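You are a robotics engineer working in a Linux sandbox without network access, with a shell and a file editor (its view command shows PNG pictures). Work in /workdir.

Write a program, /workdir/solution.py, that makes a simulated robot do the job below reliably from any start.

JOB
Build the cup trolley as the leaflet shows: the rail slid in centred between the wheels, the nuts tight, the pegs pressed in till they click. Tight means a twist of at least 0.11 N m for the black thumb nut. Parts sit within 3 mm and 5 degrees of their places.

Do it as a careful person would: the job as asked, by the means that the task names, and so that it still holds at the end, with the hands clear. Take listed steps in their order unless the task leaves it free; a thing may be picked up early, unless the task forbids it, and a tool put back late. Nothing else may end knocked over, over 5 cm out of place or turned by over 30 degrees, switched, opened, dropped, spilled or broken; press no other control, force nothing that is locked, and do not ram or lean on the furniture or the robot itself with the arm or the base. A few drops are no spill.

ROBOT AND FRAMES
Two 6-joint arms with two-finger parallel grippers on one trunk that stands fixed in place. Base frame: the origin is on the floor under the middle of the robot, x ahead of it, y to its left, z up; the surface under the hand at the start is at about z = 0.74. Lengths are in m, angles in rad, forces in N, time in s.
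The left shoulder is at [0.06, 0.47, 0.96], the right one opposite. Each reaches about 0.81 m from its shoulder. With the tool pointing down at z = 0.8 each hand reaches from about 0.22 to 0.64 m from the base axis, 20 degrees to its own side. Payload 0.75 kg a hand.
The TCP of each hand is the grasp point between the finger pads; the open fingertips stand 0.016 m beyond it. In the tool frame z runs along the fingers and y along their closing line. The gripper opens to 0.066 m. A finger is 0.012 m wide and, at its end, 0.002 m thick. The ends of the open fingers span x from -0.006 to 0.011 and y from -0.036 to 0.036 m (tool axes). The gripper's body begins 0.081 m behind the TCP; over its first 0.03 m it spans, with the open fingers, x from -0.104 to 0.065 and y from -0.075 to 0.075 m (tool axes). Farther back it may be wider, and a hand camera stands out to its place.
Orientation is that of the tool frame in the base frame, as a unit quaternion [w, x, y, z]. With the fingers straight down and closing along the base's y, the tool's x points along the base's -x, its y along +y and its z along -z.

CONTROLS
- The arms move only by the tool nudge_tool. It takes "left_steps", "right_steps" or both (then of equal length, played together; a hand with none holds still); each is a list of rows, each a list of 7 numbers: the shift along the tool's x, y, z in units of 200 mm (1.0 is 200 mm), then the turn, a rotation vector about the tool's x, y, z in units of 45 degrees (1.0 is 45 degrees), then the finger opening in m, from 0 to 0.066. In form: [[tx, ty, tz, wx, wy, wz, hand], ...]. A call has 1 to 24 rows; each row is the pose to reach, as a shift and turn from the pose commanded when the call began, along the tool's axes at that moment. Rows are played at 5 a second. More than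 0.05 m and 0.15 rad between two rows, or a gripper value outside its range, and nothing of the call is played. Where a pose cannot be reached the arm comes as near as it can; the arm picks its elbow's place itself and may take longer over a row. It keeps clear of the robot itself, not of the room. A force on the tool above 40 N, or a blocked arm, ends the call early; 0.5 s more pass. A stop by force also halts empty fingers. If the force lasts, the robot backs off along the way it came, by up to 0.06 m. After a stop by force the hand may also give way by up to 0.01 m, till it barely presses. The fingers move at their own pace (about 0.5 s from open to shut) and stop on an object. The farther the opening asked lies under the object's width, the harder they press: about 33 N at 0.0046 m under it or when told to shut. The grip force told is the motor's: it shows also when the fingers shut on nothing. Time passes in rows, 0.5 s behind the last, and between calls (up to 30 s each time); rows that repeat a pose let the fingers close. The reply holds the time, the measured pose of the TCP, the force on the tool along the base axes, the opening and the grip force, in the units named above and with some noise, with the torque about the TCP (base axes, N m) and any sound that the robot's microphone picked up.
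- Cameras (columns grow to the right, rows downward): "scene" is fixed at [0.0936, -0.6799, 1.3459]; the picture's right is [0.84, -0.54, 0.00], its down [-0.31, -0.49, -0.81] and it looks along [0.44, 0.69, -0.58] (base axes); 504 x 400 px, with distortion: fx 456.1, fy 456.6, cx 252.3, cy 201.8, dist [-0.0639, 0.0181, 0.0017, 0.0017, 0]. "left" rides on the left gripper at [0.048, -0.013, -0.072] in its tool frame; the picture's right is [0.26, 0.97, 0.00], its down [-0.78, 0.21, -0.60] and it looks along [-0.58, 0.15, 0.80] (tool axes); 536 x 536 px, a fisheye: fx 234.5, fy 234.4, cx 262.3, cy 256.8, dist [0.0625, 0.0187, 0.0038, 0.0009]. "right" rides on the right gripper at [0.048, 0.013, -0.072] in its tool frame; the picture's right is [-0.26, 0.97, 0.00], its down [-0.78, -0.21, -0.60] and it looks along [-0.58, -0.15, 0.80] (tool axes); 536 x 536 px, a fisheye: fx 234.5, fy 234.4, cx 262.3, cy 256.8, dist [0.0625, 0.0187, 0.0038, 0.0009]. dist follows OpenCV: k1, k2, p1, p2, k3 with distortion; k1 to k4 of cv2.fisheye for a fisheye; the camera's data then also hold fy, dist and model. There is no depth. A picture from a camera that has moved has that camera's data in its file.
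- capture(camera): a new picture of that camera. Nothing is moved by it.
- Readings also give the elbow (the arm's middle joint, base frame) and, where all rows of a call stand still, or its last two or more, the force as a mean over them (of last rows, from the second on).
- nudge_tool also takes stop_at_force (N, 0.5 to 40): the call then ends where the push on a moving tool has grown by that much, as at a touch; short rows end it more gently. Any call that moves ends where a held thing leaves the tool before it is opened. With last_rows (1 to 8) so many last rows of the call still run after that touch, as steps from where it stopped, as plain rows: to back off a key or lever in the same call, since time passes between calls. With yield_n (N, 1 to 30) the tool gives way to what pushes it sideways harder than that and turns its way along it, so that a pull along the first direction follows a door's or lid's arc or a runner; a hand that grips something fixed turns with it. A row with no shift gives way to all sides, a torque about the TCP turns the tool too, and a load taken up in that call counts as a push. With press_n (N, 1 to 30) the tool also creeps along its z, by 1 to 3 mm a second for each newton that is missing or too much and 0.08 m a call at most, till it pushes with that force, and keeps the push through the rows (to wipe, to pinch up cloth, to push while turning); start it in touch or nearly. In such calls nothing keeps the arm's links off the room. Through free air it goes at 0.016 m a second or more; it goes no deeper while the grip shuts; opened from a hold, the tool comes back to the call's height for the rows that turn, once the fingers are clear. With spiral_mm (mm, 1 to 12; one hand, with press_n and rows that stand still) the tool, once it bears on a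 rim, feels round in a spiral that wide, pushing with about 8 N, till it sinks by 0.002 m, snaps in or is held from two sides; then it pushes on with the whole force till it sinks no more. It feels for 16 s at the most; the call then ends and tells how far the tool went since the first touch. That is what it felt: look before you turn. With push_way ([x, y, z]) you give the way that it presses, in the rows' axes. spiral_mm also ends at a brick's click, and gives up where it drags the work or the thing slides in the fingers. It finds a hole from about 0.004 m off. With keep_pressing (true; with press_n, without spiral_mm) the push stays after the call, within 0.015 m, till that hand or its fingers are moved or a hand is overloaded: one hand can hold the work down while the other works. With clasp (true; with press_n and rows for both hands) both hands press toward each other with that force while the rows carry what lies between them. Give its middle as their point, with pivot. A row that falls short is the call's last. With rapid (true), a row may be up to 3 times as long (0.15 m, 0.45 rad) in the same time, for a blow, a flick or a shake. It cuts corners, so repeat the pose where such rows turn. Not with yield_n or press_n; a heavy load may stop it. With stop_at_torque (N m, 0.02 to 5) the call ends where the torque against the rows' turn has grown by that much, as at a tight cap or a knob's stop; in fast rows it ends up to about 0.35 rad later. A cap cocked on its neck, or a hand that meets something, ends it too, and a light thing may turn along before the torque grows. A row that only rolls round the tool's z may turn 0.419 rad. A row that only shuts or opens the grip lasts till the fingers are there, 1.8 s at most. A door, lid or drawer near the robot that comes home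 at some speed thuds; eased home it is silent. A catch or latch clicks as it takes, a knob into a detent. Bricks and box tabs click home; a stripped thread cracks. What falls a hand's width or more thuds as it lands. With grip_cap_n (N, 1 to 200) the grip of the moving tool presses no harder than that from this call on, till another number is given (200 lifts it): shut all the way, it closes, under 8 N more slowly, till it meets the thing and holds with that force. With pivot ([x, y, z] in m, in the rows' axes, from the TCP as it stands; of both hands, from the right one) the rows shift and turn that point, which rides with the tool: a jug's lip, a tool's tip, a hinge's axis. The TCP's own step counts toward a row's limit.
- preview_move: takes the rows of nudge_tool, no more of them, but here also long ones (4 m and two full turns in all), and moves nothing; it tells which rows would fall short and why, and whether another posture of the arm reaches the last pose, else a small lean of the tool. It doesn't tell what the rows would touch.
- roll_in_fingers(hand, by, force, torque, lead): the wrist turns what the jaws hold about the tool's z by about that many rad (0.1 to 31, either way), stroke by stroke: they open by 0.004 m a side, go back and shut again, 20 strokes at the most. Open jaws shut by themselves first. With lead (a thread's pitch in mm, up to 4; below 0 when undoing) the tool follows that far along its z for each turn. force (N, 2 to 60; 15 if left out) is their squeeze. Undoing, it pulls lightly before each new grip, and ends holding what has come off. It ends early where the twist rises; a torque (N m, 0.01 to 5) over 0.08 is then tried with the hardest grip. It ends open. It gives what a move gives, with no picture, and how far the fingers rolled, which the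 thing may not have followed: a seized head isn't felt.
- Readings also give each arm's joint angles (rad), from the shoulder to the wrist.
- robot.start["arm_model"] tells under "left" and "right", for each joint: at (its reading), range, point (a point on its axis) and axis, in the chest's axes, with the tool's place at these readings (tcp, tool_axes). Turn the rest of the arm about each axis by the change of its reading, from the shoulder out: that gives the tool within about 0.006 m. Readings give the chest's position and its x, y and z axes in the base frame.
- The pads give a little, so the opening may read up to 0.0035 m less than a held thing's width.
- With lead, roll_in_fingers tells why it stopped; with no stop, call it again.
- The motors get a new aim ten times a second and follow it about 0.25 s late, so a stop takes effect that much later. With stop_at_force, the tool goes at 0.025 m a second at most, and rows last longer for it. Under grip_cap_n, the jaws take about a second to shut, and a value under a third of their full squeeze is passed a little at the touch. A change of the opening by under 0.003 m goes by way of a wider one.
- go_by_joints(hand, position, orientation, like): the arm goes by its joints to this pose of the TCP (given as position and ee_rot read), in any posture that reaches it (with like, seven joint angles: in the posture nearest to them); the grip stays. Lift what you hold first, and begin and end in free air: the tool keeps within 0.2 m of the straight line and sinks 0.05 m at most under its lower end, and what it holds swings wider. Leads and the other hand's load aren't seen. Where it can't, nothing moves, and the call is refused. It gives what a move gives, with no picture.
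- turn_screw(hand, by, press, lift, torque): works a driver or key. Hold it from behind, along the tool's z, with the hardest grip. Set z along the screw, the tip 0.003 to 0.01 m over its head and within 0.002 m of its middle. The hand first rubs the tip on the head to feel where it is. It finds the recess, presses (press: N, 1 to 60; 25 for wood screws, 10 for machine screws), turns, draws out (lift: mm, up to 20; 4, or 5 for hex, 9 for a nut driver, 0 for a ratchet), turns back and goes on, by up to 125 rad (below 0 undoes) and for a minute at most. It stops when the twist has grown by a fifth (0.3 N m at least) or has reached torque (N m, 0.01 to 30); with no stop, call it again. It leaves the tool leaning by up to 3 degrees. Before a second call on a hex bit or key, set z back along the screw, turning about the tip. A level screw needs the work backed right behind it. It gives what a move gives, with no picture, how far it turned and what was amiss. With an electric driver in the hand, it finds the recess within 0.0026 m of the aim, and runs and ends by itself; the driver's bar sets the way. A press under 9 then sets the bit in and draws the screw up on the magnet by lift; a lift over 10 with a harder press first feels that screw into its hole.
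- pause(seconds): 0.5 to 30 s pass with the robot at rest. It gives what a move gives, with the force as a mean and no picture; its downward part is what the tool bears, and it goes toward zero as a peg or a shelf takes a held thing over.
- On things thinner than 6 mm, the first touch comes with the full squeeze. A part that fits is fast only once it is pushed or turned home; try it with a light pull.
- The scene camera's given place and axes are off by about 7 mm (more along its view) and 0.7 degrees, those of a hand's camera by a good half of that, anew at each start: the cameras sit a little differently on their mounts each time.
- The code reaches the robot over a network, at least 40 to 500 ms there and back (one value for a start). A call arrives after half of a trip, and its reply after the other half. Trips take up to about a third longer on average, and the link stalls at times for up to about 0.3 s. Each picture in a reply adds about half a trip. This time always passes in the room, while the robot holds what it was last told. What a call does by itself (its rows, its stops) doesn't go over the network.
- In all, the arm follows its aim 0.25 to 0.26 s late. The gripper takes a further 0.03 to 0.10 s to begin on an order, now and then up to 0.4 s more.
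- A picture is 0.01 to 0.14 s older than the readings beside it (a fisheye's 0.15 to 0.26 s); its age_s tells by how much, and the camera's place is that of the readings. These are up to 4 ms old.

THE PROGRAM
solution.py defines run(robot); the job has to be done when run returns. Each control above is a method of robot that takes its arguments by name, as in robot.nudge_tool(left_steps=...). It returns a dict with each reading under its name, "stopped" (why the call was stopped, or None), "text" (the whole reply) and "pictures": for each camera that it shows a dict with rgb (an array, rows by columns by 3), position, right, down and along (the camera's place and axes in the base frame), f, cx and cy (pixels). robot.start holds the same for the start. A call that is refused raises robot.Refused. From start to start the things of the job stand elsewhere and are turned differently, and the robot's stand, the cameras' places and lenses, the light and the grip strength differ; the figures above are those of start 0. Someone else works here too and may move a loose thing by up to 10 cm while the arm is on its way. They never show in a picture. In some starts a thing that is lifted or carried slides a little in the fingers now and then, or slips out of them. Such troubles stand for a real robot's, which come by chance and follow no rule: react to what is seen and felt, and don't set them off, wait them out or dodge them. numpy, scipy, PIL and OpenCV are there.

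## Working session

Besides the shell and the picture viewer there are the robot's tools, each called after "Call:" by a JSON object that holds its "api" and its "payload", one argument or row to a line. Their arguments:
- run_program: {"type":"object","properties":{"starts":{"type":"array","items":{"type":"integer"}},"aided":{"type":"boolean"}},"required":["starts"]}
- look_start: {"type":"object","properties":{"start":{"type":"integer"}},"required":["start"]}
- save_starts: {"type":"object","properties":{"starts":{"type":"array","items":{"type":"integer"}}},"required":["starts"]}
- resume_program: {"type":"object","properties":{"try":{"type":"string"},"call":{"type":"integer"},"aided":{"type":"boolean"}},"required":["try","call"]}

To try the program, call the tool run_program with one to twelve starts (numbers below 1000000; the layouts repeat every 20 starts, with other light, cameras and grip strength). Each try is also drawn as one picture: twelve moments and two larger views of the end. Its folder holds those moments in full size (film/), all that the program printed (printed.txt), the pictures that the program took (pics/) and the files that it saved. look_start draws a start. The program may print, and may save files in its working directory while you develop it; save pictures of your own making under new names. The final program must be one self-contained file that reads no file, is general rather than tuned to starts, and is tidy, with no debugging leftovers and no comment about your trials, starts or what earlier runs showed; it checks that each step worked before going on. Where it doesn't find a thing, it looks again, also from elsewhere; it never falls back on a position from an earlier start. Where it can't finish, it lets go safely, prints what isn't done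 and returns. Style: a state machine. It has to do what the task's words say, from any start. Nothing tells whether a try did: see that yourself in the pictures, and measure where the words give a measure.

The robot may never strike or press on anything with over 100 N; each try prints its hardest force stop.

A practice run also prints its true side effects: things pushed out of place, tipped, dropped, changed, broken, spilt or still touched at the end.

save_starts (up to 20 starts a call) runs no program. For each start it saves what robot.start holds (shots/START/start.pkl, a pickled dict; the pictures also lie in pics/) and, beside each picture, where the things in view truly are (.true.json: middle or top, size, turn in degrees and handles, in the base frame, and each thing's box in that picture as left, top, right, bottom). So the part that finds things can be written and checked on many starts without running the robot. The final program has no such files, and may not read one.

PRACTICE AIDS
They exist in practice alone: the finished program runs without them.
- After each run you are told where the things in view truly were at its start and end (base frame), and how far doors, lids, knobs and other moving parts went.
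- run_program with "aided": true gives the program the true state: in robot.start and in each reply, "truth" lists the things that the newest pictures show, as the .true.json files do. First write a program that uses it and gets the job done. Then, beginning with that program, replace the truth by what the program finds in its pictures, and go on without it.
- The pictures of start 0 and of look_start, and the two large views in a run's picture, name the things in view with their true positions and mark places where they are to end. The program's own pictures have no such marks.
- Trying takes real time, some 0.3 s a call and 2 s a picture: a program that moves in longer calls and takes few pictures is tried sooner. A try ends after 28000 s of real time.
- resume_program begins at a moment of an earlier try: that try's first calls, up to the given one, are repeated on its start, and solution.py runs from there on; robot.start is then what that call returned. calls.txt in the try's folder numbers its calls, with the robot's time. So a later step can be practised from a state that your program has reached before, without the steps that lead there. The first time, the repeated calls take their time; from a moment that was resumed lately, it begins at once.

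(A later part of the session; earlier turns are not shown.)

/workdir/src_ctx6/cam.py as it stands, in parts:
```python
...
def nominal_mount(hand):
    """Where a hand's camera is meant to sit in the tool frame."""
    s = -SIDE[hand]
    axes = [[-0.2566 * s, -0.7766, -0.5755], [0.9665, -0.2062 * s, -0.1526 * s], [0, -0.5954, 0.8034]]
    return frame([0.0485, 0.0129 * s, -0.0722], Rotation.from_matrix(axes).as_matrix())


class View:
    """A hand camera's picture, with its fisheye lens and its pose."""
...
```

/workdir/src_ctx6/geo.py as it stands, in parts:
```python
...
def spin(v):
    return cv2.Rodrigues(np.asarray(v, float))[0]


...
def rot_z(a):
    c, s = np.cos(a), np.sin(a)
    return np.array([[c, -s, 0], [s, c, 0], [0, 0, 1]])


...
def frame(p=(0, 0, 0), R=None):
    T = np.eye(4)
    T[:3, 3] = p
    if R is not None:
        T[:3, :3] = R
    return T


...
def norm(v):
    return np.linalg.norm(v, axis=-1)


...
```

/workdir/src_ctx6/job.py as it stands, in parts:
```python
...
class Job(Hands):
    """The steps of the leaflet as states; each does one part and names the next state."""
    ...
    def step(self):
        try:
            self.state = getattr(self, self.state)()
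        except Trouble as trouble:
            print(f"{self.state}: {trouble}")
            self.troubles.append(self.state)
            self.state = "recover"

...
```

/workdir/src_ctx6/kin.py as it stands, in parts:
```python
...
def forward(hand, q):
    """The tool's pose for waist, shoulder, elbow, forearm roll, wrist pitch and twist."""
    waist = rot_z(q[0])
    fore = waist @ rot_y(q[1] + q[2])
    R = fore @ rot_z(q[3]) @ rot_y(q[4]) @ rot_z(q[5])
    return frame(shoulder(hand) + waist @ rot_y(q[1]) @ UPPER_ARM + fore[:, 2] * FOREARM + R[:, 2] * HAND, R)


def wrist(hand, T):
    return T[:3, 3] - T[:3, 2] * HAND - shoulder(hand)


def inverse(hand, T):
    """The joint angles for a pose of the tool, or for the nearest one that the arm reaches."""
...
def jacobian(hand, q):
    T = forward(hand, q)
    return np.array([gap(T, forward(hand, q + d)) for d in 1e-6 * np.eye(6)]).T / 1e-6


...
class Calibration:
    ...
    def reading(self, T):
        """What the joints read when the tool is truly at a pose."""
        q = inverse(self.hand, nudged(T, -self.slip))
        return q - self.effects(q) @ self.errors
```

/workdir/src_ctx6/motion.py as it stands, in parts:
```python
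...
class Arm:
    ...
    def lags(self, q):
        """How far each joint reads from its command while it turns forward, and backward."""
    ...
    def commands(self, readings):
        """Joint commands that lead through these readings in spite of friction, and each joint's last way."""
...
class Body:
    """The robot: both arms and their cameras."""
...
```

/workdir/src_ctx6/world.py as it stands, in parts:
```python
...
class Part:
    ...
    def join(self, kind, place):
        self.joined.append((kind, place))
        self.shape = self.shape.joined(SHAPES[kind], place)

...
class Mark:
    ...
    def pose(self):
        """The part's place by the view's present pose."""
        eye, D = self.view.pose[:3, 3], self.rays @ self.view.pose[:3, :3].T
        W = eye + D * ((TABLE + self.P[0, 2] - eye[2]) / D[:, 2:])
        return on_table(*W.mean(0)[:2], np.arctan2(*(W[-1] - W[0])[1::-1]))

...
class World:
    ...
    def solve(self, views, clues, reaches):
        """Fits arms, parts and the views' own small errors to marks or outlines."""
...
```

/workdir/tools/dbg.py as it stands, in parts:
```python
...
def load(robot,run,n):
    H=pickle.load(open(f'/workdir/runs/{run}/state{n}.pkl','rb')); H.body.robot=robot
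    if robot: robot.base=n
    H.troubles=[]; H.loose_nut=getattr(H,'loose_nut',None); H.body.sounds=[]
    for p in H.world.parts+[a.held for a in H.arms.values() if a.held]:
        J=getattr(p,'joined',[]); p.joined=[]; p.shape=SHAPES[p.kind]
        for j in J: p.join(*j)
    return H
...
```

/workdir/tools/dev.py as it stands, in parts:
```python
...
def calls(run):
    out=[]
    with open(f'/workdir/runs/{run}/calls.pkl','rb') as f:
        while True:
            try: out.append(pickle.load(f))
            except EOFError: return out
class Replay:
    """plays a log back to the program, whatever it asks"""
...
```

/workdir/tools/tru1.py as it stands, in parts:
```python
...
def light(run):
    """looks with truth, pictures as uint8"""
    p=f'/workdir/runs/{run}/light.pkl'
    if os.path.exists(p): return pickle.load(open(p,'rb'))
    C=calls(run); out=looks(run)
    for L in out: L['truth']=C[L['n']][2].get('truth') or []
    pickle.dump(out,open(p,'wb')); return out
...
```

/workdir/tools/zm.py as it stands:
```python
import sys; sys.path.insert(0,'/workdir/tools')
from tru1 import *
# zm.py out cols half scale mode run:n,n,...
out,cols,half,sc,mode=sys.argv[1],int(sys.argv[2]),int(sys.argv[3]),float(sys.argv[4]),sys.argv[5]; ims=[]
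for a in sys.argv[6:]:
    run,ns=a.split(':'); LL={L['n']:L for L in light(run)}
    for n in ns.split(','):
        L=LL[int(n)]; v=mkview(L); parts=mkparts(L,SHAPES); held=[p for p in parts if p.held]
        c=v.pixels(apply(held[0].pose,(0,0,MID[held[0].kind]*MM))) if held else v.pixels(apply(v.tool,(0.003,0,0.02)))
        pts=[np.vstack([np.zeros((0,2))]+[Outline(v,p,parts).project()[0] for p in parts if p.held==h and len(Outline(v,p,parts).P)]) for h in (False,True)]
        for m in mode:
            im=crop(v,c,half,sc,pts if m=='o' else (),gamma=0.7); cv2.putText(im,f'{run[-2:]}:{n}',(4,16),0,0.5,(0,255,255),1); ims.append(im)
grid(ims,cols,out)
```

```bash
cd /workdir; cat > tools/rp1.py <<'E'
import sys; sys.path.insert(0,'/workdir/tools')
from dev import *
sys.path.insert(0,'/workdir/src_ctx6')
from job import *
import io, contextlib
run=sys.argv[1]; R=Replay(run); rec=[]
_f=Body.follow
def follow(self,arm,poses,rest=2,free=True,**o):
    q0=arm.q.copy(); rd=[arm.calibration.reading(T) for T in poses]; way=arm.commands(rd)[1]; l0=arm.learnt.copy(); aim0=arm.aim.copy()
    r=_f(self,arm,poses,rest,free,**o)
    rec.append(dict(n=R.n,hand=arm.hand,q0=q0,want=rd[-1],q=arm.q.copy(),way=way,free=free,rows=len(poses),learnt=l0,held=arm.held and arm.held.kind,by=sys._getframe(2).f_code.co_name,state=H.state,aim0=aim0,aim=arm.aim.copy()))
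    return r
Body.follow=follow
H=Job(R)
try:
    with contextlib.redirect_stdout(io.StringIO()):
        while H.state!='done': H.step()
except Replay.End as e: print(e)
print(R.n,len(rec)); pickle.dump(rec,open(f'/workdir/runs/{run}/rec.pkl','wb'))
E
(python tools/rp1.py 025_start40 & python tools/rp1.py 025_start27; wait)
```

```text
call 337 capture
337 215
call 207 go_by_joints
207 125
```

```bash
cd /workdir; cat > tools/rp2.py <<'E'
import sys; sys.path.insert(0,'/workdir/tools')
from dbg import *
for run in sys.argv[1:]:
    rec=pickle.load(open(f'runs/{run}/rec.pkl','rb'))
    for r in rec[int(os.environ.get('A',20)):int(os.environ.get('B',75))]:
        h=r['hand']; W=forward(h,r['want']); Rz=rot_z(-r['want'][0])
        mv=Rz@gap(forward(h,r['q0']),W)[:3]/MM; ms=Rz@gap(W,forward(h,r['q']))[:3]/MM
        print(r['n'],r['by'][:6],'F' if r['free'] else '-',r['rows'],'mv',mv,'miss',ms,'q',(r['q']-r['want'])[:5]/MM,r['way'][:5].astype(int))
E
python tools/rp2.py 025_start40 | tr -s ' '
```

```text
37 pick F 5 mv [ -0.6 -0. -40.9] miss [ 0.3 -0.2 0.1] q [ 0.2 1.9 -4.2 -2.1 4.5] [ 0 1 1 1 -1]
40 pick F 4 mv [ 0. 0.3 29.9] miss [-2.4 -0.8 -5.7] q [-0.8 9.4 4. -2.1 -3.6] [ 0 -1 -1 0 1]
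41 put F 10 mv [-154.4 75.6 16.1] miss [-1.6 -0.3 0.6] q [-1.2 -4. 3.6 0.7 3.2] [ 1 -1 1 1 -1]
42 put - 7 mv [ 1.6 -0.5 -41. ] miss [ 1.3 -0.8 2.9] q [-1.4 -7.5 -2.3 -3.7 6.1] [ 1 1 1 1 -1]
44 let_go F 4 mv [-0. 0.8 39.8] miss [ 0.3 -0.2 -0.8] q [-2.1 3.1 -1. 3.9 -1.7] [ 0 -1 -1 -1 1]
46 take_h F 13 mv [216.9 -14.7 33.1] miss [-0.9 -1.8 0.3] q [-2.6 -1.3 1.2 -2. 3.4] [-1 1 1 -1 -1]
48 slide F 5 mv [ 0.8 1.9 -40. ] miss [ 0.6 -2.4 -0.4] q [-5. 3.5 -5.3 1.8 2.7] [ 1 1 1 -1 -1]
49 reach F 1 mv [-0.6 2.4 0.4] miss [-1.3 -1.8 -2.4] q [-2.9 1.9 5. -1.3 -2.6] [ 1 -1 1 -1 -1]
50 reach F 1 mv [1.3 1.8 2.4] miss [ 1. -0.8 -0. ] q [-1.6 3. -5.6 0.2 1.1] [ 1 -1 -1 1 1]
53 set_pl - 11 mv [-86.5 -56. 0.2] miss [ 2.7 2.5 -0.8] q [ 5.2 5.1 -6.5 0.9 -5.8] [-1 -1 1 -1 -1]
55 let_go F 4 mv [ 0.1 0.4 39.9] miss [-0.9 0.3 -1.2] q [ 1. 3.1 -0.9 -0.9 4.1] [ 0 -1 -1 0 1]
57 take_h F 10 mv [164.7 -98.9 -36.5] miss [-0.8 -0.4 -3.2] q [-0.6 2.1 6.5 0.1 -6.6] [-1 1 1 1 -1]
59 pick F 5 mv [ -1.1 1.2 -38.7] miss [0.6 0.5 0.9] q [ 0.7 -0.4 -2.2 0.7 0.6] [ 1 1 1 -1 -1]
62 pick F 4 mv [ 0. 0.2 30. ] miss [-1.5 0.3 -6.7] q [ 0.6 10.7 0.6 -0.4 -2.8] [ 0 -1 -1 0 1]
63 slip_o F 14 mv [-156.4 108.6 45.2] miss [ 1.6 -0. 3.3] q [-0. -5.3 -3.7 -0.4 2.4] [ 1 1 1 -1 -1]
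65 reach F 1 mv [ -0.4 -0.4 -11.9] miss [0.2 1.1 0.7] q [ 3.2 -1.3 -0.8 -2.9 1.5] [-1 1 1 1 -1]
66 reach F 1 mv [-0.2 -1.1 -0.7] miss [0.1 1. 0.7] q [ 1.7 -1.8 0.3 1.7 0. ] [-1 1 1 1 -1]
67 reach F 1 mv [-0.1 -1. -0.7] miss [ 0.3 -0.4 0.8] q [ 0.6 -1.6 -0.7 -5. 0.8] [-1 1 0 -1 0]
68 reach F 1 mv [-0.3 0.4 -0.8] miss [-1.8 0.4 -0.6] q [ 0.7 -1.3 3.9 0.8 2.3] [ 0 1 1 1 -1]
70 reach F 1 mv [ 1.7 -0.3 -0.7] miss [ 1.1 0. -0.1] q [ 1.1 2.2 -3.2 -3.6 -1. ] [ 0 1 -1 0 -1]
71 reach F 1 mv [-1.1 -0. 0.1] miss [0.7 0.1 1.3] q [-1.4 -0.7 -4.4 4.8 5.9] [-1 -1 1 1 1]
72 reach F 1 mv [-0.7 -0.1 -1.3] miss [ 0.9 -0.1 1.4] q [-2.2 -1. -3.9 6.4 4.1] [ 1 0 1 -1 -1]
73 reach F 1 mv [-0.9 0.1 -1.4] miss [0.3 0.1 0.7] q [ 1.6 -0.8 -1.7 -5.2 2.2] [ 1 1 1 -1 -1]
74 slip_o F 4 mv [ -0.3 -0.4 -18.7] miss [0.6 0.6 0.5] q [ 0.7 -0.7 -0.3 2.8 -2.1] [-1 1 1 1 -1]
76 reach F 1 mv [-0.6 -0.1 -2.1] miss [-0.3 0.5 1.1] q [ 1.3 -3.5 1.4 -0.6 1.6] [ 0 1 -1 -1 1]
77 reach F 1 mv [ 0.3 -0.5 -1.1] miss [-0.4 0. -1.6] q [-1.1 3.6 -0.1 4.1 -0.3] [-1 1 -1 0 -1]
78 reach F 1 mv [ 0.4 -0. 1.6] miss [ 0.6 -0.3 0.6] q [-0.4 -2. 1.6 -0.5 -4.5] [ 1 -1 0 -1 0]
79 reach F 1 mv [-0.6 0.3 -0.6] miss [ 0. -0.1 -0.5] q [-1.2 0.5 1.4 4.2 -3.2] [ 0 1 -1 0 1]
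82 slip_o - 5 mv [ 3.2 0.3 -16.9] miss [-0.3 0. 0.1] q [ 0.9 -0.1 -0.5 -3.6 2.7] [ 1 1 0 1 -1]
84 let_go F 4 mv [ 0.1 0.7 39.9] miss [-0.6 -0.5 -0.1] q [-0.1 -1.9 4.2 -3.5 -3.9] [ 0 -1 -1 -1 1]
86 park F 13 mv [-113.8 303.6 165.9] miss [-0.9 -0.7 4.8] q [ -2.1 -17. -3.6 -1.4 7.6] [ 1 -1 -1 -1 1]
87 take_h F 13 mv [ 319.6 7.1 -186.1] miss [-0.8 -0.8 -2.2] q [-2.4 3.9 -0.1 5.1 1.3] [ 1 1 -1 1 -1]
89 pick F 5 mv [ -0.1 0.5 -38.1] miss [-0.1 -0.5 -0.3] q [-0.9 1.2 -1.9 -0.4 3. ] [ 1 1 -1 -1 -1]
92 pick F 4 mv [-0.1 1.1 30. ] miss [-1.8 -0.2 -3.4] q [-0.9 4.6 3.3 3. -1.4] [ 0 -1 1 1 1]
93 slip_o F 20 mv [247. 381.8 43.8] miss [-1.5 1. -2.3] q [1.5 0.7 5. 0.1 0.5] [ 1 1 1 1 -1]
95 reach F 1 mv [ 1.5 -0.8 -4.7] miss [-0.5 -2.2 -2.8] q [-2.2 5. -1.7 -5.3 1.6] [-1 1 1 1 -1]
96 reach F 1 mv [0.5 2.2 2.8] miss [ 0. 0.6 -3.7] q [ 1. 5.6 1.6 0.2 -6.8] [ 1 -1 1 1 -1]
97 reach F 1 mv [-0. -0.6 3.7] miss [-2. -1.2 -5.8] q [-1.6 4.1 9.9 -0.9 -6.4] [-1 -1 -1 0 1]
98 reach F 1 mv [2. 1.2 5.8] miss [-2.5 -0.9 -4.4] q [-2.7 -0.8 15.5 6. -8. ] [ 1 -1 -1 1 1]
100 reach F 1 mv [2.1 1.7 3.9] miss [-1.1 -0.6 0.6] q [-0.6 -4.9 7. -1.4 -0.3] [ 1 1 -1 -1 1]
101 reach F 1 mv [ 1.1 0.6 -0.6] miss [ 1.4 -0.2 5.3] q [ -0.6 -1.9 -14. 0. 13.8] [ 0 1 -1 1 0]
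102 reach F 1 mv [-1.4 0.2 -5.3] miss [-1. -0.5 1.7] q [-0.9 -2.7 -1.9 -0.4 10.2] [ 0 1 1 0 -1]
103 reach F 1 mv [ 1. 0.5 -1.7] miss [-1.5 -0. -2.9] q [ 0.5 2. 4.5 -2.2 -0.1] [ 1 1 1 0 -1]
105 reach F 1 mv [1.2 0.6 2.8] miss [-0. -0.2 1.5] q [ 1.1 -3.6 2. -5.9 -0.4] [ 0 -1 -1 1 0]
106 reach F 1 mv [ 0. 0.2 -1.5] miss [ 0.8 -1.8 -0.5] q [-3. 5.3 -9.1 0.8 5.1] [-1 1 -1 1 0]
107 reach F 1 mv [-0.8 1.8 0.5] miss [-1.2 -0.2 -1.1] q [-0.6 -2.2 7.4 1.5 -2.3] [ 1 -1 1 -1 -1]
108 reach F 1 mv [1.2 0.2 1.1] miss [-0.3 -0.4 0.7] q [-0.6 2.3 -8.4 -1.3 11.8] [ 0 1 -1 -1 1]
109 slip_o F 4 mv [ 0.4 0. -18.7] miss [ 4.2 0.3 10.4] q [ -0.2 -10.4 -10.3 2.6 1.2] [ 0 1 1 1 -1]
111 reach F 1 mv [ -3.7 0.3 -11. ] miss [-0.6 0.3 -1.3] q [ 1.2 2.4 -1.8 -3.8 3.8] [ 1 1 1 -1 1]
112 reach F 1 mv [ 0.6 -0.3 1.3] miss [-0.2 -0.4 -0.7] q [-0.3 1.7 -1.6 -1.5 1.7] [-1 -1 1 1 -1]
113 reach F 1 mv [0.2 0.4 0.7] miss [-1.5 -0.2 -3.7] q [-0.2 3.5 4.1 -0.7 -1.1] [ 0 -1 1 1 -1]
114 reach F 1 mv [1.5 0.2 3.7] miss [ 0. 0.3 -1.6] q [ 0.4 2.2 1.3 1. -3.9] [ 0 -1 -1 0 1]
116 reach F 1 mv [-2.1 0.3 0.2] miss [-0.1 -0.1 -1.7] q [ 0.5 1.2 3.6 -2.5 -6. ] [ 1 -1 1 -1 -1]
117 reach F 1 mv [0.1 0.1 1.7] miss [-0.7 0.3 -0.1] q [ 0.1 -0.8 1.1 1.1 3. ] [ 0 -1 -1 1 1]
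118 reach F 1 mv [ 0.7 -0.3 0.1] miss [1.6 0.3 1.8] q [ 0.1 3.8 -13.5 0.8 8.3] [ 0 1 -1 -1 -1]
```

```bash
cd /workdir; cat > tools/mo1.py <<'E'
import sys; sys.path.insert(0,'/workdir/tools')
from dbg import *
def rd(r,h):
    w,x,y,z=r[h+'_ee_rot']; return inverse(h,frame(r[h+'_position'],Rotation.from_quat([x,y,z,w]).as_matrix()))
def table(run):
    C=calls(run); aim={}; q={h:rd(C[0][2],h) for h in SIDE}; out=[]
    for n,(name,kw,r) in enumerate(C[1:],1):
        if isinstance(r,str): continue
        if name=='capture':
            h=kw['camera']; q[h]=inverse(h,View(r['pictures'][h]).pose@inv(nominal_mount(h))); continue
        if name=='go_by_joints':
            w,x,y,z=kw['orientation']; aim[kw['hand']]=frame(kw['position'],Rotation.from_quat([x,y,z,w]).as_matrix())
        if name=='nudge_tool':
            h='left' if 'left_steps' in kw else 'right'
            if aim.get(h) is not None:
                rows=np.array(kw[h+'_steps']); P=[aim[h]@frame(x[:3]*0.2,spin(x[3:6]*45*DEG)) for x in rows]
                out.append(dict(n=n,hand=h,c0=inverse(h,aim[h]),c=np.array([inverse(h,T) for T in P]),q0=q[h],q=rd(r,h),w=r[h+'_grip_width'],open=rows[-1,6],stopped=r['stopped'],rows=rows))
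                aim[h]=None if r['stopped'] else P[-1]
        q={h:rd(r,h) for h in SIDE}
    return out
for run in sys.argv[1:]:
    t=table(run); pickle.dump(t,open(f'runs/{run}/moves.pkl','wb')); print(run,len(t))
E
python tools/mo1.py $(cd runs; ls -d 025*)
```

```text
025_start26 248
025_start27 736
025_start28 238
025_start29 209
025_start40 706
025_start41 834
025_start43 319
025_start44 867
```

```bash
cd /workdir; cat > tools/mo2.py <<'E'
import sys; sys.path.insert(0,'/workdir/tools')
from dbg import *
np.set_printoptions(precision=2)
class A: held=None; learnt=np.zeros((2,6))
def play(m,lags):
    q=m['q0'].copy(); way=np.zeros(6); push=np.zeros(6); at=np.zeros(6,int)
    for k,c in enumerate(m['c']):
        lo,hi=lags(q); q2=np.clip(q,c+lo,c+hi); mv=np.abs(q2-q)>1e-9; s=np.sign(q2-q)
        push=np.where(mv,np.where(s==way,push,0)+np.abs(q2-q),push); way[mv]=s[mv]; at[mv]=k; q=q2
    return q,way,push,at
M=[]
for run in sorted(glob.glob('runs/025*')) if 'glob' in dir() else []: pass
import glob
for run in sorted(glob.glob('runs/025*')):
    for m in pickle.load(open(run+'/moves.pkl','rb')): m['run']=int(run[-2:]); M.append(m)
if __name__=='__main__':
  def cart(m,d): return rot_z(-m['q'][0])@(jacobian(m['hand'],m['q'])@d)[:3]/MM, rot_z(-m['q'][0])@(jacobian(m['hand'],m['q'])@d)[3:]/DEG
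  mad=lambda v:1.48*np.median(np.abs(v-np.median(v,0)),0)
  still=[np.r_[cart(m,m['q']-m['q0'])] for m in M if np.abs(m['rows'][:,:6]).max()<1e-6 and m['open']>0.01]
  print('still',len(still),np.median(still,0),mad(np.array(still)),np.std(still,0))
  roll=[cart(m,m['q']-m['q0'])[0] for m in M if np.abs(m['rows'][:,:5]).max()<1e-6 and np.abs(m['rows'][:,5]).max()>1e-3 and m['open']>0.01]
  print('roll',len(roll),np.median(roll,0),mad(np.array(roll)),np.std(roll,0))
  for name,sel in (('short',lambda m,d:d<0.004),('mid',lambda m,d:0.004<d<0.06),('long',lambda m,d:d>0.06)):
    R=[];Q=[]
    for m in M:
        c=m['c']
        if len(c)<4 or m['stopped'] or np.abs(c[-2]-c[-3]).max()>1e-6 or np.abs(c[-1]-c[-2]).max()<1e-4: continue
        d=norm(gap(forward(m['hand'],m['q0']),forward(m['hand'],m['q']))[:3])
        if not sel(m,d): continue
        q,way,push,at=play(m,lambda q:Arm.lags(A,q)); R.append(np.r_[cart(m,m['q']-q)]); Q.append((m['q']-q)/MM)
    print(name,len(R),'cart',np.median(R,0),mad(np.array(R)),'\n    joint',np.median(Q,0),mad(np.array(Q)))
E
python tools/mo2.py
```

```text
still 275 [ 0.09 -0.03  0.1  -0.   -0.02 -0.17] [0.26 0.27 0.15 0.11 0.11 0.33] [0.53 0.65 0.59 0.13 0.17 0.5 ]
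roll 130 [ 0.23 -0.26  0.5 ] [0.58 0.5  0.3 ] [0.67 0.52 0.75]
short 1340 cart [-0.68  0.11 -0.97 -0.    0.21  0.04] [1.03 0.51 2.35 0.1  0.31 0.15] 
    joint [ 0.19  1.34  0.03 -0.    1.09 -0.53] [0.89 4.53 3.31 2.04 3.98 2.74]
mid 858 cart [-1.01  0.09 -1.92 -0.    0.33  0.03] [1.07 0.55 2.71 0.11 0.29 0.15] 
    joint [ 0.16  3.59  0.11 -0.04  1.66 -0.36] [1.01 5.7  4.28 2.21 4.19 3.06]
long 548 cart [-0.75  0.04 -0.41  0.    0.16  0.03] [1.01 0.97 2.03 0.12 0.33 0.15] 
    joint [ 0.04 -0.23  1.47  0.01  0.94 -0.52] [2.1  5.3  4.94 2.42 4.14 3.42]
```

```bash
cd /workdir; cat > tools/mo3.py <<'E'
import sys; sys.path.insert(0,'/workdir/tools')
from mo2 import *
mad=lambda v:1.48*np.median(np.abs(v-np.median(v,0)),0)
D=[]
for m in M:
    c=m['c']
    if len(c)<4 or m['stopped'] or np.abs(c[-2]-c[-3]).max()>1e-6 or np.abs(c[-1]-c[-2]).max()<1e-4: continue
    if m['open']<0.001 and (abs(m['w']-0.019)<0.0007 and m['hand']=='right' or m['w']>0.037): continue
    q,way,push,at=play(m,lambda q:Arm.lags(A,q))
    m.update(way=way,push=push,at=at,L=m['q']-c[at,np.arange(6)]); D.append(m)
def feats(q):
    fore=FOREARM*np.sin(q[1]+q[2]); out=norm(UPPER_ARM)*np.sin(q[1]+0.2)+fore; h=np.sin(q[1]+q[2]+q[4])*HAND
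    return np.array([1,out-0.45,fore-0.28,h])
for j in range(6):
    for w in (1,-1):
        S=[m for m in D if m['way'][j]==w and m['push'][j]>0.012 and m['at'][j]>=len(m['c'])-5]
        X=np.array([feats(m['q']) for m in S]); y=np.array([m['L'][j] for m in S])/MM; wt=np.ones(len(y))
        for _ in range(8):
            b=np.linalg.lstsq(np.r_[X*wt[:,None],0.02*np.eye(4)],np.r_[y*wt,0,0,0,0],rcond=None)[0]; r=y-X@b; wt=1/np.sqrt(1+(r/6)**2)
        per={}
        for m,e in zip(S,r): per.setdefault((m['run'],m['hand'][0]),[]).append(e)
        g={k:np.median(v) for k,v in per.items() if len(v)>5}
        r2=np.array([e-g[(m['run'],m['hand'][0])] for m,e in zip(S,r) if (m['run'],m['hand'][0]) in g])
        print(j,w,len(S),'b',b,'mad',round(mad(r),1),round(mad(r2),1),' '.join(f'{k[0]}{k[1]}:{v:.1f}' for k,v in g.items()))
E
python tools/mo3.py
```

```text
0 1 266 b [ -2.41   0.33 -16.     5.71] mad 1.9 1.8 26r:-0.1 27r:-0.5 27l:0.2 28r:-0.6 28l:0.8 29r:0.3 29l:-0.5 40r:-0.1 40l:-0.2 41r:-0.4 41l:-1.0 43r:-0.1 43l:-0.3 44r:0.7 44l:1.1
0 -1 186 b [  2.65  -1.    14.06 -11.65] mad 2.3 2.0 26r:-2.0 27r:-0.3 27l:0.5 28r:0.5 28l:-1.3 29r:-1.1 29l:0.4 40r:-0.2 40l:0.8 41r:-0.2 41l:0.5 43r:0.6 43l:0.1 44r:1.6 44l:-0.4
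1 1 668 b [  2.82  30.53 -12.49   6.6 ] mad 3.2 3.0 26r:0.0 27r:1.0 27l:2.2 28r:0.0 28l:0.1 29r:-3.6 29l:0.8 40r:-0.3 40l:-1.3 41r:0.6 41l:-0.1 43r:1.2 43l:1.4 44r:-0.2 44l:-1.2
1 -1 651 b [ 42.7   97.8  -43.41  28.11] mad 3.0 2.5 26r:0.4 27r:-1.2 27l:-0.1 28r:1.3 28l:-2.2 29r:0.5 29l:-0.6 40r:1.9 40l:-1.1 41r:1.5 41l:-1.9 43r:1.3 43l:-4.9 44r:-0.3 44l:-0.6
2 1 447 b [ -1.3   -5.38   2.7  -24.14] mad 4.5 4.4 26r:-1.5 27r:0.1 27l:0.3 28r:0.4 28l:0.1 29r:0.2 29l:1.8 40r:0.3 40l:2.6 41r:-4.2 41l:-0.1 43r:-1.6 43l:3.6 44r:0.0 44l:1.7
2 -1 368 b [13.19  7.71  8.98 26.39] mad 5.6 4.8 26r:2.7 27r:-1.9 27l:-2.1 28r:-2.0 28l:5.9 29r:1.8 29l:-3.1 40r:-3.3 40l:0.7 41r:-2.6 41l:-0.0 43r:-3.5 43l:4.5 44r:-3.3 44l:3.6
3 1 161 b [-2.37 -1.98  9.04 25.16] mad 2.9 2.4 27r:-0.5 28r:0.1 28l:-0.9 29r:0.1 29l:0.0 40r:1.1 40l:0.8 41r:1.9 41l:1.6 43r:-3.1 44r:-0.7 44l:0.4
3 -1 156 b [2.02 6.89 5.9  4.89] mad 2.3 2.4 27r:-1.8 27l:0.9 28r:0.0 28l:0.0 29r:0.5 29l:0.1 40r:0.6 40l:-0.6 41r:0.5 41l:-0.5 43r:0.5 43l:-0.6 44r:0.9 44l:-0.3
4 1 500 b [-2.2  -0.05  7.99  8.9 ] mad 3.9 3.5 26r:-1.4 26l:0.5 27r:-0.8 27l:-0.4 28r:-0.9 28l:-2.2 29r:0.5 29l:0.0 40r:-0.7 40l:-0.3 41r:0.5 41l:1.7 43r:-0.1 43l:-0.6 44r:3.0 44l:-1.7
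4 -1 546 b [  4.14  14.64 -11.6   15.7 ] mad 3.9 3.5 26r:0.2 27r:-1.2 27l:-1.3 28r:1.5 28l:0.6 29r:0.0 29l:-2.5 40r:1.4 40l:0.3 41r:1.2 41l:-1.0 43r:-0.2 43l:-1.7 44r:1.9 44l:-1.9
5 1 258 b [ -3.15   3.75 -17.84   9.65] mad 3.5 3.4 26r:0.2 27r:1.1 27l:-1.1 28r:0.8 28l:2.1 29r:-0.6 29l:-1.0 40r:2.4 40l:-0.8 41r:-2.5 41l:-2.0 43r:-1.1 43l:-2.1 44r:1.4 44l:0.5
5 -1 282 b [ 1.86 -3.3  -2.65  1.75] mad 3.2 2.9 26r:0.6 27r:-0.3 27l:-0.4 28r:1.7 28l:-0.5 29r:-0.3 29l:0.3 40r:-1.2 40l:-0.2 41r:-1.2 41l:-0.8 43r:4.1 44r:0.7 44l:-0.9
```

```bash
cd /workdir; cat > tools/mo4.py <<'E'
import sys; sys.path.insert(0,'/workdir/tools')
from mo2 import *
mad=lambda v:1.48*np.median(np.abs(v-np.median(v,0)),0)
D=[]
for m in M:
    c=m['c']
    if len(c)<4 or m['stopped'] or np.abs(c[-2]-c[-3]).max()>1e-6 or np.abs(c[-1]-c[-2]).max()<1e-4: continue
    if m['open']<0.001 and (abs(m['w']-0.019)<0.0007 and m['hand']=='right' or 0.037<m['w']<0.045 or m['w']>0.0555): continue
    m['J']=block_diag(rot_z(-m['q'][0]),rot_z(-m['q'][0]))@jacobian(m['hand'],m['q']); D.append(m)
def feats(q): return np.array([1,np.sin(q[1]+0.2),np.sin(q[1]+q[2]),np.sin(q[1]+q[2]+q[4])])
B=np.zeros((2,6,4)); B[0,:,0]=[-2.5,0,-2,-2.5,-3,-3]; B[1,:,0]=[2.5,3,13,2.5,4,2]; B[0,1]=[-10,9,9,1]; B[1,1]=[9,30,16,6]
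USE=np.zeros((2,6,4),bool); USE[:,:,0]=1; USE[:,1]=1; USE[:,2,2:]=1; USE[:,4,3]=1
SD=np.array([0.7*MM]*3+[0.12*DEG,0.25*DEG,0.15*DEG])
for it in range(5):
    H=np.zeros((48,48)); b=np.zeros(48); R=[]; X=[]
    for m in D:
        q,way,push,at=play(m,lambda q:1e-3*B@feats(q)); r=m['J']@(m['q']-q)/SD; G_=np.zeros((6,2,6,4))
        for j in range(6):
            if way[j]: G_[j,int(way[j]<0),j]=1e-3*feats(q)
        Jm=(m['J']@(G_*USE).reshape(6,48))/SD[:,None]; w=1/(1+r@r/12)**2; H+=w*Jm.T@Jm; b+=w*Jm.T@r; R.append(r*SD); m['way']=way; m['r']=m['q']-q
    B+=np.linalg.solve(H+1e-3*np.eye(48),b).reshape(2,6,4); R=np.array(R)
    print(it,np.median(R[:,:3],0)/MM,mad(R[:,:3])/MM,mad(R[:,3:])/DEG)
print(B.round(1))
d=np.array([norm(gap(forward(m['hand'],m['q0']),forward(m['hand'],m['q']))[:3]) for m in D]); st=np.array([norm(wrist(m['hand'],forward(m['hand'],m['q']))) for m in D])
for name,s in (('short',d<0.004),('mid',(d>0.004)&(d<0.06)),('long',d>0.06),('near',st<0.5),('mid',(st>0.5)&(st<0.57)),('far',st>0.57)): print(name,s.sum(),np.median(R[s,:3],0)/MM,mad(R[s,:3])/MM,mad(R[s,3:])/DEG)
for k in sorted({(m['run'],m['hand']) for m in D}):
    s=np.array([(m['run'],m['hand'])==k for m in D])
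    if s.sum()>30: print(k,s.sum(),np.median(R[s,:3],0)/MM,mad(R[s,:3])/MM, 'lag1 corr',[round(np.corrcoef(np.clip(R[s,i][1:],-.003,.003),np.clip(R[s,i][:-1],-.003,.003))[0,1],2) for i in range(3)])
pickle.dump((B,D),open('/tmp/mo4.pkl','wb'))
E
time python tools/mo4.py
```

```text
0 [-0.26  0.09 -0.19] [0.9  0.57 1.19] [0.1  0.2  0.14]
1 [-0.11  0.03 -0.04] [0.87 0.56 1.12] [0.1  0.19 0.14]
2 [-0.08  0.01  0.03] [0.86 0.56 1.08] [0.1  0.19 0.14]
3 [-0.05  0.01  0.06] [0.86 0.55 1.07] [0.1  0.19 0.15]
4 [-0.04  0.01  0.07] [0.86 0.55 1.07] [0.1  0.19 0.15]
[[[-2.2  0.   0.   0. ]
  [-8.2  8.7  7.3  3.7]
  [-2.5  0.   1.6 -1.1]
  [-1.3  0.   0.   0. ]
  [-1.4  0.   0.   4.5]
  [-2.7  0.   0.   0. ]]

 [[ 2.9  0.   0.   0. ]
  [10.1 29.  17.5  5.1]
  [ 8.1  0.   3.9 -1.6]
  [ 1.5  0.   0.   0. ]
  [ 3.9  0.   0.   6.2]
  [ 1.5  0.   0.   0. ]]]
short 1212 [0.02 0.04 0.16] [0.79 0.49 0.98] [0.09 0.19 0.14]
mid 776 [-0.08  0.03  0.  ] [0.92 0.5  1.13] [0.09 0.19 0.15]
long 521 [-0.17 -0.14 -0.08] [0.93 0.91 1.16] [0.12 0.18 0.15]
near 1012 [-0.03  0.02  0.08] [0.78 0.58 0.85] [0.1  0.16 0.15]
mid 1163 [-0.05  0.02  0.06] [0.88 0.54 1.15] [0.09 0.19 0.14]
far 334 [ 0.   -0.02  0.07] [1.16 0.51 1.74] [0.11 0.25 0.15]
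(26, 'right') 185 [-0.1  -0.29  0.11] [0.85 0.64 0.93] lag1 corr [np.float64(0.27), np.float64(0.07), np.float64(0.05)]
(27, 'left') 211 [ 0.32 -0.06 -0.03] [0.85 0.46 1.04] lag1 corr [np.float64(0.11), np.float64(0.32), np.float64(0.1)]
(27, 'right') 187 [-0.05  0.05 -0.07] [0.87 0.54 0.96] lag1 corr [np.float64(-0.0), np.float64(0.14), np.float64(-0.13)]
(28, 'left') 68 [-0.11  0.01 -0.41] [0.96 0.85 1.2 ] lag1 corr [np.float64(0.01), np.float64(-0.15), np.float64(-0.03)]
(28, 'right') 134 [ 0.12 -0.07 -0.31] [1.09 0.79 1.05] lag1 corr [np.float64(-0.06), np.float64(0.03), np.float64(0.17)]
(29, 'left') 62 [ 0.1  -0.08 -0.  ] [0.54 0.52 0.92] lag1 corr [np.float64(-0.09), np.float64(0.12), np.float64(0.14)]
(29, 'right') 121 [-0.1  -0.12  0.05] [1.08 0.5  1.41] lag1 corr [np.float64(0.51), np.float64(-0.1), np.float64(0.43)]
(40, 'left') 220 [-0.4   0.17  0.18] [0.66 0.56 0.89] lag1 corr [np.float64(0.01), np.float64(0.27), np.float64(0.15)]
(40, 'right') 155 [-0.27  0.09 -0.52] [1.   0.56 1.29] lag1 corr [np.float64(0.2), np.float64(0.04), np.float64(0.29)]
(41, 'left') 241 [ 0.16 -0.01  0.44] [0.68 0.41 0.87] lag1 corr [np.float64(0.07), np.float64(0.21), np.float64(0.13)]
(41, 'right') 217 [ 0.24 -0.03  0.28] [0.95 0.49 1.01] lag1 corr [np.float64(0.23), np.float64(0.04), np.float64(0.18)]
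(43, 'left') 102 [-0.5   0.16 -0.39] [1.27 0.67 1.71] lag1 corr [np.float64(-0.04), np.float64(-0.05), np.float64(0.03)]
(43, 'right') 127 [ 0.15 -0.06 -0.24] [1.15 0.84 1.74] lag1 corr [np.float64(0.11), np.float64(0.33), np.float64(0.16)]
(44, 'left') 219 [-0.2   0.09 -0.36] [0.78 0.51 0.96] lag1 corr [np.float64(0.18), np.float64(0.22), np.float64(0.22)]
(44, 'right') 251 [-0.07  0.16  0.3 ] [0.73 0.52 0.64] lag1 corr [np.float64(-0.02), np.float64(0.18), np.float64(0.0)]
real	0m3.953s
user	0m4.085s
sys	0m0.036s
```

```bash
cd /workdir; cat > tools/mo5.py <<'E'
import sys; sys.path.insert(0,'/workdir/tools')
from mo2 import *
mad=lambda v:1.48*np.median(np.abs(v-np.median(v,0)),0)
B=pickle.load(open('/tmp/mo4.pkl','rb'))[0]
def feats(q): return np.array([1,np.sin(q[1]+0.2),np.sin(q[1]+q[2]),np.sin(q[1]+q[2]+q[4])])
for name,sel in (('rail',lambda m:abs(m['w']-0.0187)<0.001 and m['hand']=='right'),('deck',lambda m:0.037<m['w']<0.045),('pad',lambda m:0.052<m['w']<0.0555),('wheel',lambda m:0.033<m['w']<0.037)):
    out={}
    for m in M:
        c=m['c']
        if len(c)<4 or m['stopped'] or np.abs(c[-2]-c[-3]).max()>1e-6 or np.abs(c[-1]-c[-2]).max()<1e-4 or m['open']>0.001 or not sel(m): continue
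        q,way,push,at=play(m,lambda q:1e-3*B@feats(q)); fore=FOREARM*np.sin(q[1]+q[2]); o=norm(UPPER_ARM)*np.sin(q[1]+0.2)+fore
        for j,arm in ((1,o),(2,fore)):
            if way[j]: out.setdefault((j,int(way[j])),[]).append((m['q']-q)[j]/MM/arm)
    print(name,{k:(len(v),round(float(np.median(v)),1),round(float(mad(np.array(v))),1)) for k,v in sorted(out.items())})
E
python tools/mo5.py
```

```text
rail {(1, -1): (48, 7.9, 9.6), (1, 1): (84, 1.2, 7.5), (2, -1): (86, -1.7, 16.7), (2, 1): (69, -3.4, 17.6)}
deck {(1, -1): (20, 23.3, 3.4), (1, 1): (11, 13.6, 6.8), (2, -1): (16, 14.1, 20.8), (2, 1): (19, 2.5, 23.3)}
pad {(1, -1): (20, -0.8, 3.4), (1, 1): (29, -3.8, 3.9), (2, -1): (18, 1.9, 12.3), (2, 1): (28, 3.2, 12.3)}
wheel {(1, -1): (110, 3.2, 5.4), (1, 1): (153, -0.3, 6.1), (2, -1): (77, -1.0, 18.9), (2, 1): (167, -3.5, 20.8)}
```

```bash
cd /workdir; for s in 27 41 44; do echo == $s; sed -n '/take peg/,$p' runs/025_start$s/log.txt | grep "sunk\|press\|lean\|take\|pegs:" | awk '{ if ($1=="sunk") printf "s%s ",$2; else if ($1=="press") {printf "p%s:%s%s ",$2,($0 ~ /snap/)?"SNAP":"",gensub(/.* ([0-9.]+) *\].*\[.*/,"\\1",1)} else if ($1=="take") printf "\n"; else printf "%s ",$0 }' | cut -c1-400 | head -5; echo; done; for s in 22 23; do sed -n '/take peg/,$p' runs/024_start$s/log.txt | grep "sunk\|press" | tr -s ' ' | cut -c1-50 | head -14; done
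```

```text
== 27

s-1.4 s-1.7 s-1.6 p5:SNAP37.1    lean (0.81, array([1. , 3.3]), array([-1.2,  0.1,  0.4])) 
s2.6 p5:SNAP35.3    lean (0.81, array([ 8.5, -7.5]), array([2. , 2.4, 0. ])) 
s1.3 s0.5 s2.8 p5:39.2 p7:SNAP35.9    lean (0.88, array([8. , 0.3]), array([-0.2,  2.1,  0.4])) 

== 41

s1.3 s-0.5 s3.1 p5:39.1 p7:38.4 p9:37. p11:SNAP35.3    lean (0.91, array([-0.4,  0.9]), array([-0.5, -0.4,  0.5])) 
s-1.1 s-1.0 s-1.1 p5:42.8 p7:42.4 p9:42. p11:40.7 p13:40.6 p16:34.6 s4.8 p5:37.1 p7:36.5 p9:36.6 p11:36.7 p13:36.5 p16:36.1 s5.2 p5:36.9 p7:36.3 p9:36.4 p11:36.4 p13:36.2 p16:36.1 s4.3 p5:36.8 p7:36.7 p9:36.7 p11:36.7 p13:35.3 p16:34.5 s3.7 p5:36.3 p7:36.5 p9:36.3 p11:36.4 p13:36.4 p16:SNAP33.    lean (0.87, array([-0.8,  0.3]), array([-0. ,  0. ,  1.2])) 
s-0.9 s-0.9 s-0.6 p5:42.4 p7:42.1 p9:42. p11:41.6 p13:40.2 p16:36.3 s3.6 p5:36.8 p7:36.9 p9:36.8 p11:36.8 p13:36.8 p16:35.6 s-0.8 s-0.8 s-0.8 p5:42.6 p7:42.5 p9:42.3 p11:42.2 p13:40.7 p16:36.8 s3.1 p5:36.8 p7:36.7 p9:36.7 p11:36.6 p13:SNAP33.5    lean (0.75, array([-2.5, -1.2]), array([-0. , -0.4,  0.6])) 

== 44

s-1.1 s-0.7 s-0.4 p5:42.4 p7:42.2 p9:42.2 p11:42.1 p13:41.8 p16:40.7 s-1.5 s-1.6 s-1.9 p5:43.4 p7:43.3 p9:43.3 p11:43.3 p13:43.3 p16:43.4 s-2.0 s-2.0 s-2.1 p5:43.9 p7:43.7 p9:43.6 p11:43.7 p13:43.6 p16:43.5 s-2.0 s-2.0 s-2.0 p5:44. p7:43.9 p9:43.7 p11:43.6 p13:43.7 p16:43.8 s-1.9 s-2.0 s-1.8 p5:43.9 p7:43.9 p9:43.8 p11:43.7 p13:43.7 p16:40.4 pegs: the peg doesn't click in 
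s-1.5 s-1.1 s5.2    lean (0.87, array([-0.5,  2.5]), array([-1.1, -0.5, -0. ])) 
pegs: the peg isn't where it was 
pegs: the peg isn't where it was 

 sunk 1.3 [-0.8 -0.6]
 sunk 1.2 [-0.8 -0.9]
 sunk 0.9 [-2.3 1.1]
 press 5 [-1.9 1. 37.2] ['heard: snap']
 sunk 2.3 [0.4 1. ]
 press 5 [ 0.2 0.7 38. ] []
 press 7 [ 0.3 0.6 35.6] ['heard: snap']
 sunk 2.8 [-0.8 0.4]
 press 5 [-0.5 0.1 36.6] ['heard: snap']
```

```bash
cd /workdir; grep -h "  seat\|  down" runs/025*/log.txt | grep seat | awk '{printf "%s/%s ",$2,$3}'; echo; grep -n "seat " runs/025_start29/log.txt | head; grep -B1 "  seat" runs/025_start40/log.txt | grep "^ L" | cut -d' ' -f2 | tr '\n' ' '; grep -B1 "  seat" runs/025_start29/log.txt | grep "^ L" | cut -d' ' -f2 | tr '\n' ' ';  grep -B1 "  seat" runs/025_start28/log.txt | grep "^ L" | cut -d' ' -f2 | tr '\n' ' '
```

```text
0.87/-1.0 0.75/0.5 0.88/0.5 0.71/0.0 0.88/1.0 0.83/-1.0 0.94/0.0 0.85/-1.0 1.00/0.0 0.83/0.0 0.83/0.5 0.77/1.0 0.89/-0.5 0.90/-1.0 0.84/0.5 0.94/-0.5 1.00/0.0 0.37/17.0 0.34/16.0 0.37/16.0 0.98/-1.0 0.90/-0.5 1.00/-0.5 0.93/-0.5 0.19/2.0 0.86/8.5 0.40/-1.0 0.96/-0.5 0.98/0.0 0.97/0.0 0.85/0.5 0.90/0.0 0.83/0.0 0.87/0.0 0.79/-0.5 0.77/-0.5 0.74/-0.5 0.88/-1.0 0.76/0.5 0.90/-0.5 0.82/-0.5 0.84/0.5 0.98/-1.0 0.78/0.0 0.94/0.0 0.83/-1.0 0.97/-0.5 0.88/-0.5 0.83/-1.0 0.89/-1.0 0.84/-1.0 0.86/1.0 0.78/-0.5 0.73/1.5 0.90/-0.5 0.84/1.0 0.92/-1.0 0.88/0.0 0.78/-0.5 
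30:   seat 1.00 -0.5
42:   seat 0.93 -0.5
57:   seat 0.19 2.0
90:   seat 0.86 8.5
93:   seat 0.40 -1.0
L85 L124 L150 L177 L207 L242 L266 L293 L64 L89 L132 L235 L242 L93 L139 L146 L153 L219 L247 
```

```bash
cd /workdir; python tools/zm.py v/a.png 5 70 2 r 025_start28:93,139,146,153 025_start29:64,132,235,242 025_start40:85,207; grep -A1 "L13[29] \|L235 \|L146 " runs/025_start2[89]/log.txt | cut -c1-120; python - <<'E'
import sys; sys.path.insert(0,'/workdir/tools')
from tru1 import *
for r,ns in (('025_start28',(139,146,153)),('025_start29',(132,235,242))):
    for L in light(r):
        if L['n'] in ns: print(r,L['n'],[(np.round(np.array(t['centre'])*1e3-[0,0,740]).tolist(),t['tilt']) for t in L['truth'] if 'spacer' in t['name'] and t['centre'][2]>0.75])
E
```

```text
runs/025_start28/log.txt: L139 r plate 0.89 [ 0.2  0.4 -0.1]
runs/025_start28/log.txt-   seat 0.37 17.0
--
runs/025_start28/log.txt: L146 r plate 0.88 [ 0. -0. -0.]
runs/025_start28/log.txt-   seat 0.34 16.0
--
runs/025_start29/log.txt: L132 r plate 0.84 [-0.2 -0.1  0.2]
runs/025_start29/log.txt-   seat 0.19 2.0
--
runs/025_start29/log.txt: L235 r plate 0.85 [-3.6 -3.5  1.2]
runs/025_start29/log.txt-   seat 0.86 8.5
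025_start28 139 [([305.0, -31.0, 16.0], 0), ([322.0, -69.0, 16.0], 0)]
025_start28 146 [([305.0, -31.0, 16.0], 0), ([322.0, -69.0, 16.0], 0)]
025_start28 153 [([305.0, -31.0, 16.0], 0), ([322.0, -69.0, 16.0], 0)]
025_start29 132 [([342.0, -18.0, 53.0], 54), ([386.0, 82.0, 16.0], 0), ([433.0, 62.0, 16.0], 0)]
025_start29 235 [([337.0, -27.0, 16.0], 0), ([377.0, 77.0, 16.0], 0), ([337.0, -28.0, 25.0], 0), ([425.0, 59.0, 16.0], 0)]
025_start29 242 [([337.0, -26.0, 16.0], 0), ([378.0, 77.0, 16.0], 0), ([337.0, -27.0, 25.0], 0), ([426.0, 59.0, 16.0], 0)]
```

View /workdir/v/a.png

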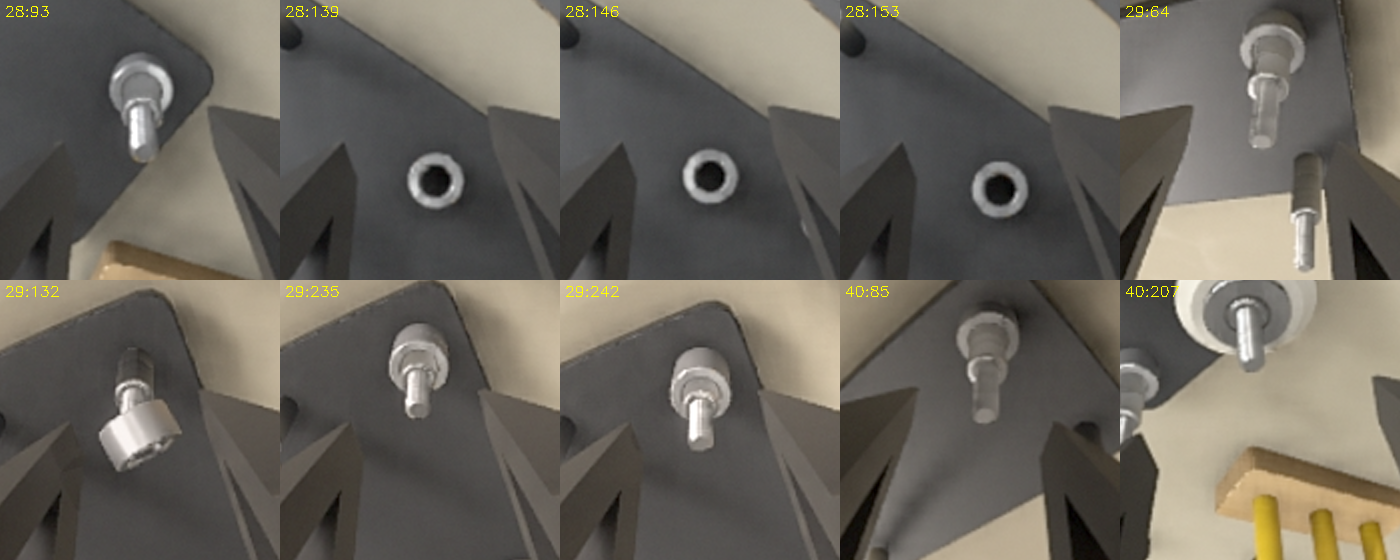

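```bash
cd /workdir; for r in 025_start40 025_start27 025_start41 025_start44 025_start43 024_start22 024_start23 024_start25; do echo $r; grep "  pair" runs/$r/log.txt | tr -s ' ' | cut -c1-90 | head -7; done; grep -h "  down" runs/025_start{40,27,41,44}/log.txt | tr -s ' ' | cut -c6-40 | tr '\n' ' '; sed -n '/take deck/,/nuts t/p' runs/025_start4[014]/log.txt | grep "sunk\|down\|take" | tr -s ' '
```

```text
025_start40
 pair [ 0.7 12.2] [ -4.2 -18.3 -1. 9.4 1.6 -36.8]
 pair [ 0.1 -0.2] [-0.5 -0. 3.1 6.1 1.3 2.3]
 pair [ 3.7 13.2] [ -1.3 -16.7 0.5 -12.5 -7.4 -17.3]
 pair [ 2.9 12.5] [ 1.4 -15.3 1.4 -41.4 -6.3 -0.3]
 pair [-0.1 2.9] [ 0.3 -1. 3.9 -9.7 4.1 -0.6]
025_start27
 pair [-0.7 -1.5] [1.2 0.1 1.8 3.5 2.5 7.8]
 pair [1.5 2.3] [-2.3 -5.6 1.7 17.4 -4. 2.6]
025_start41
 pair [ 0.2 -0.5] [1.1 1.9 0.8 1. 3.3 3. ]
 pair [-0.2 0.4] [ 0.6 0.1 2.4 11.7 0.9 4.5]
025_start44
 pair [0.2 0.2] [ 1. -0.8 0.6 -5.5 1.3 3.3]
 pair [0. 0.1] [-0.1 -0.6 0.7 7.7 2.6 0.7]
025_start43
 pair [-0.8 -0.4] [ 0.1 0.2 3.2 5.3 -3.3 4.1]
 pair [10.1 14.2] [-13.7 -13.1 2.1 -14.6 2.9 -54.3]
 pair [-0.7 -0.6] [ -4.2 -10.4 2.5 -1.7 16.1 -1.9]
 pair [1.1 3.6] [-14.9 -40.6 0.3 25.3 21.3 -5.9]
024_start22
 pair [-0.3 -2.3] [ 0.2 1.2 0.8 -7.2 2.8 2.4]
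 pair [-0. 11.8] [ 4.2 -17.7 -1.8 4.3 5.5 25.2]
 pair [0.3 1.2] [-0.2 0.2 2.9 3.6 -4. 2.4]
024_start23
024_start25
 pair [-10.4 10.1] [ 12.2 -20.5 1.9 -4. -16.4 -48.1]
 pair [-10.6 10.6] [ 13.2 -20. 3.5 -0.5 -13.8 -44.5]
 pair [-9.3 6.1] [ 12.3 -19.2 0.4 11.3 2.3 -53.2]
 pair [ 0.1 -0.4] [0.9 0.6 4.9 9. 8.5 7.9]
 pair [-1.2 1. ] [ 2.6 -1.5 2.1 23.5 28.3 6.2]
 [-0.1 0.3 2.1]  [-0.4 1.4 4.2]  [-0.7 -0.3 1.5]  [-0.4 -0.5 2.6]  [-1. -0.1 3.5]  [ 0. -0.3 2.2]  [-0.3 -0.3 3.2]  [0.7 0.3 6.1]  [-0.4 1.3 -1.3]  [ 0.6 -0.3 -1.3]  [-0.2 0.4 1.9]  [ 0.2 -0. 5.3]  [-0.1 1.2 3.3]  [ 0.7 -0.4 2.6]  [-1.3 -1.6 0.3]  [-0.1 -1.7 -0.3]  [-0.9 -0.5 1.7]  [-0.8 0.3 3.8]  [ 0.6 -0. 1.6]  [ 0.6 0. -0.5]  [-0.6 -0.3 3.4]  [1. 1.7 5.9]  [-0.3 -0. 1.7]  [-0.1 -0.8 1. ]  [0.9 1.2 5.5]  [ 1.1 -0.4 4.5]  [0.8 1.2 7.6]  [ 1.7 -0. 4.8]  [ 0.6 0.1 -0.4]  [-1.3 -1.2 -0.2]  [-0.6 0.2 1.1]  [-0.9 0. 2. ]  [-1.2 -1.6 2. ]  [ 0.6 -0.3 2.8]  [-1.4 -0.2 1.1]  [-0.9 0.2 2.2]  [-1.1 -0.2 1.8]  [1. 0.4 3.5]  [ 0.5 -0.5 -0.2]  [-0.5 -0.1 -0. ]  take deck [585.4 234.4] left cost 0.8 tilt 10 head 339
 sunk 1.5 [ 0.1 -0.2]
 sunk 5.8 [-1. 2.2]
 down [-0.4 1.3 -1.3]
 take deck [563.4 209.7] left cost 0.5 tilt 0 head 342
 sunk 1.7 [-0.4 0.3]
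 sunk -0.4 [-0.1 -1.2]
 sunk 8.8 [0.6 1.2]
 down [ 0.6 0.1 -0.4]
 take deck [564.5 164.8] left cost 2.1 tilt 18 head 331
 sunk 5.9 [-0.1 0.3]
 down [ 0.5 -0.5 -0.2]
```

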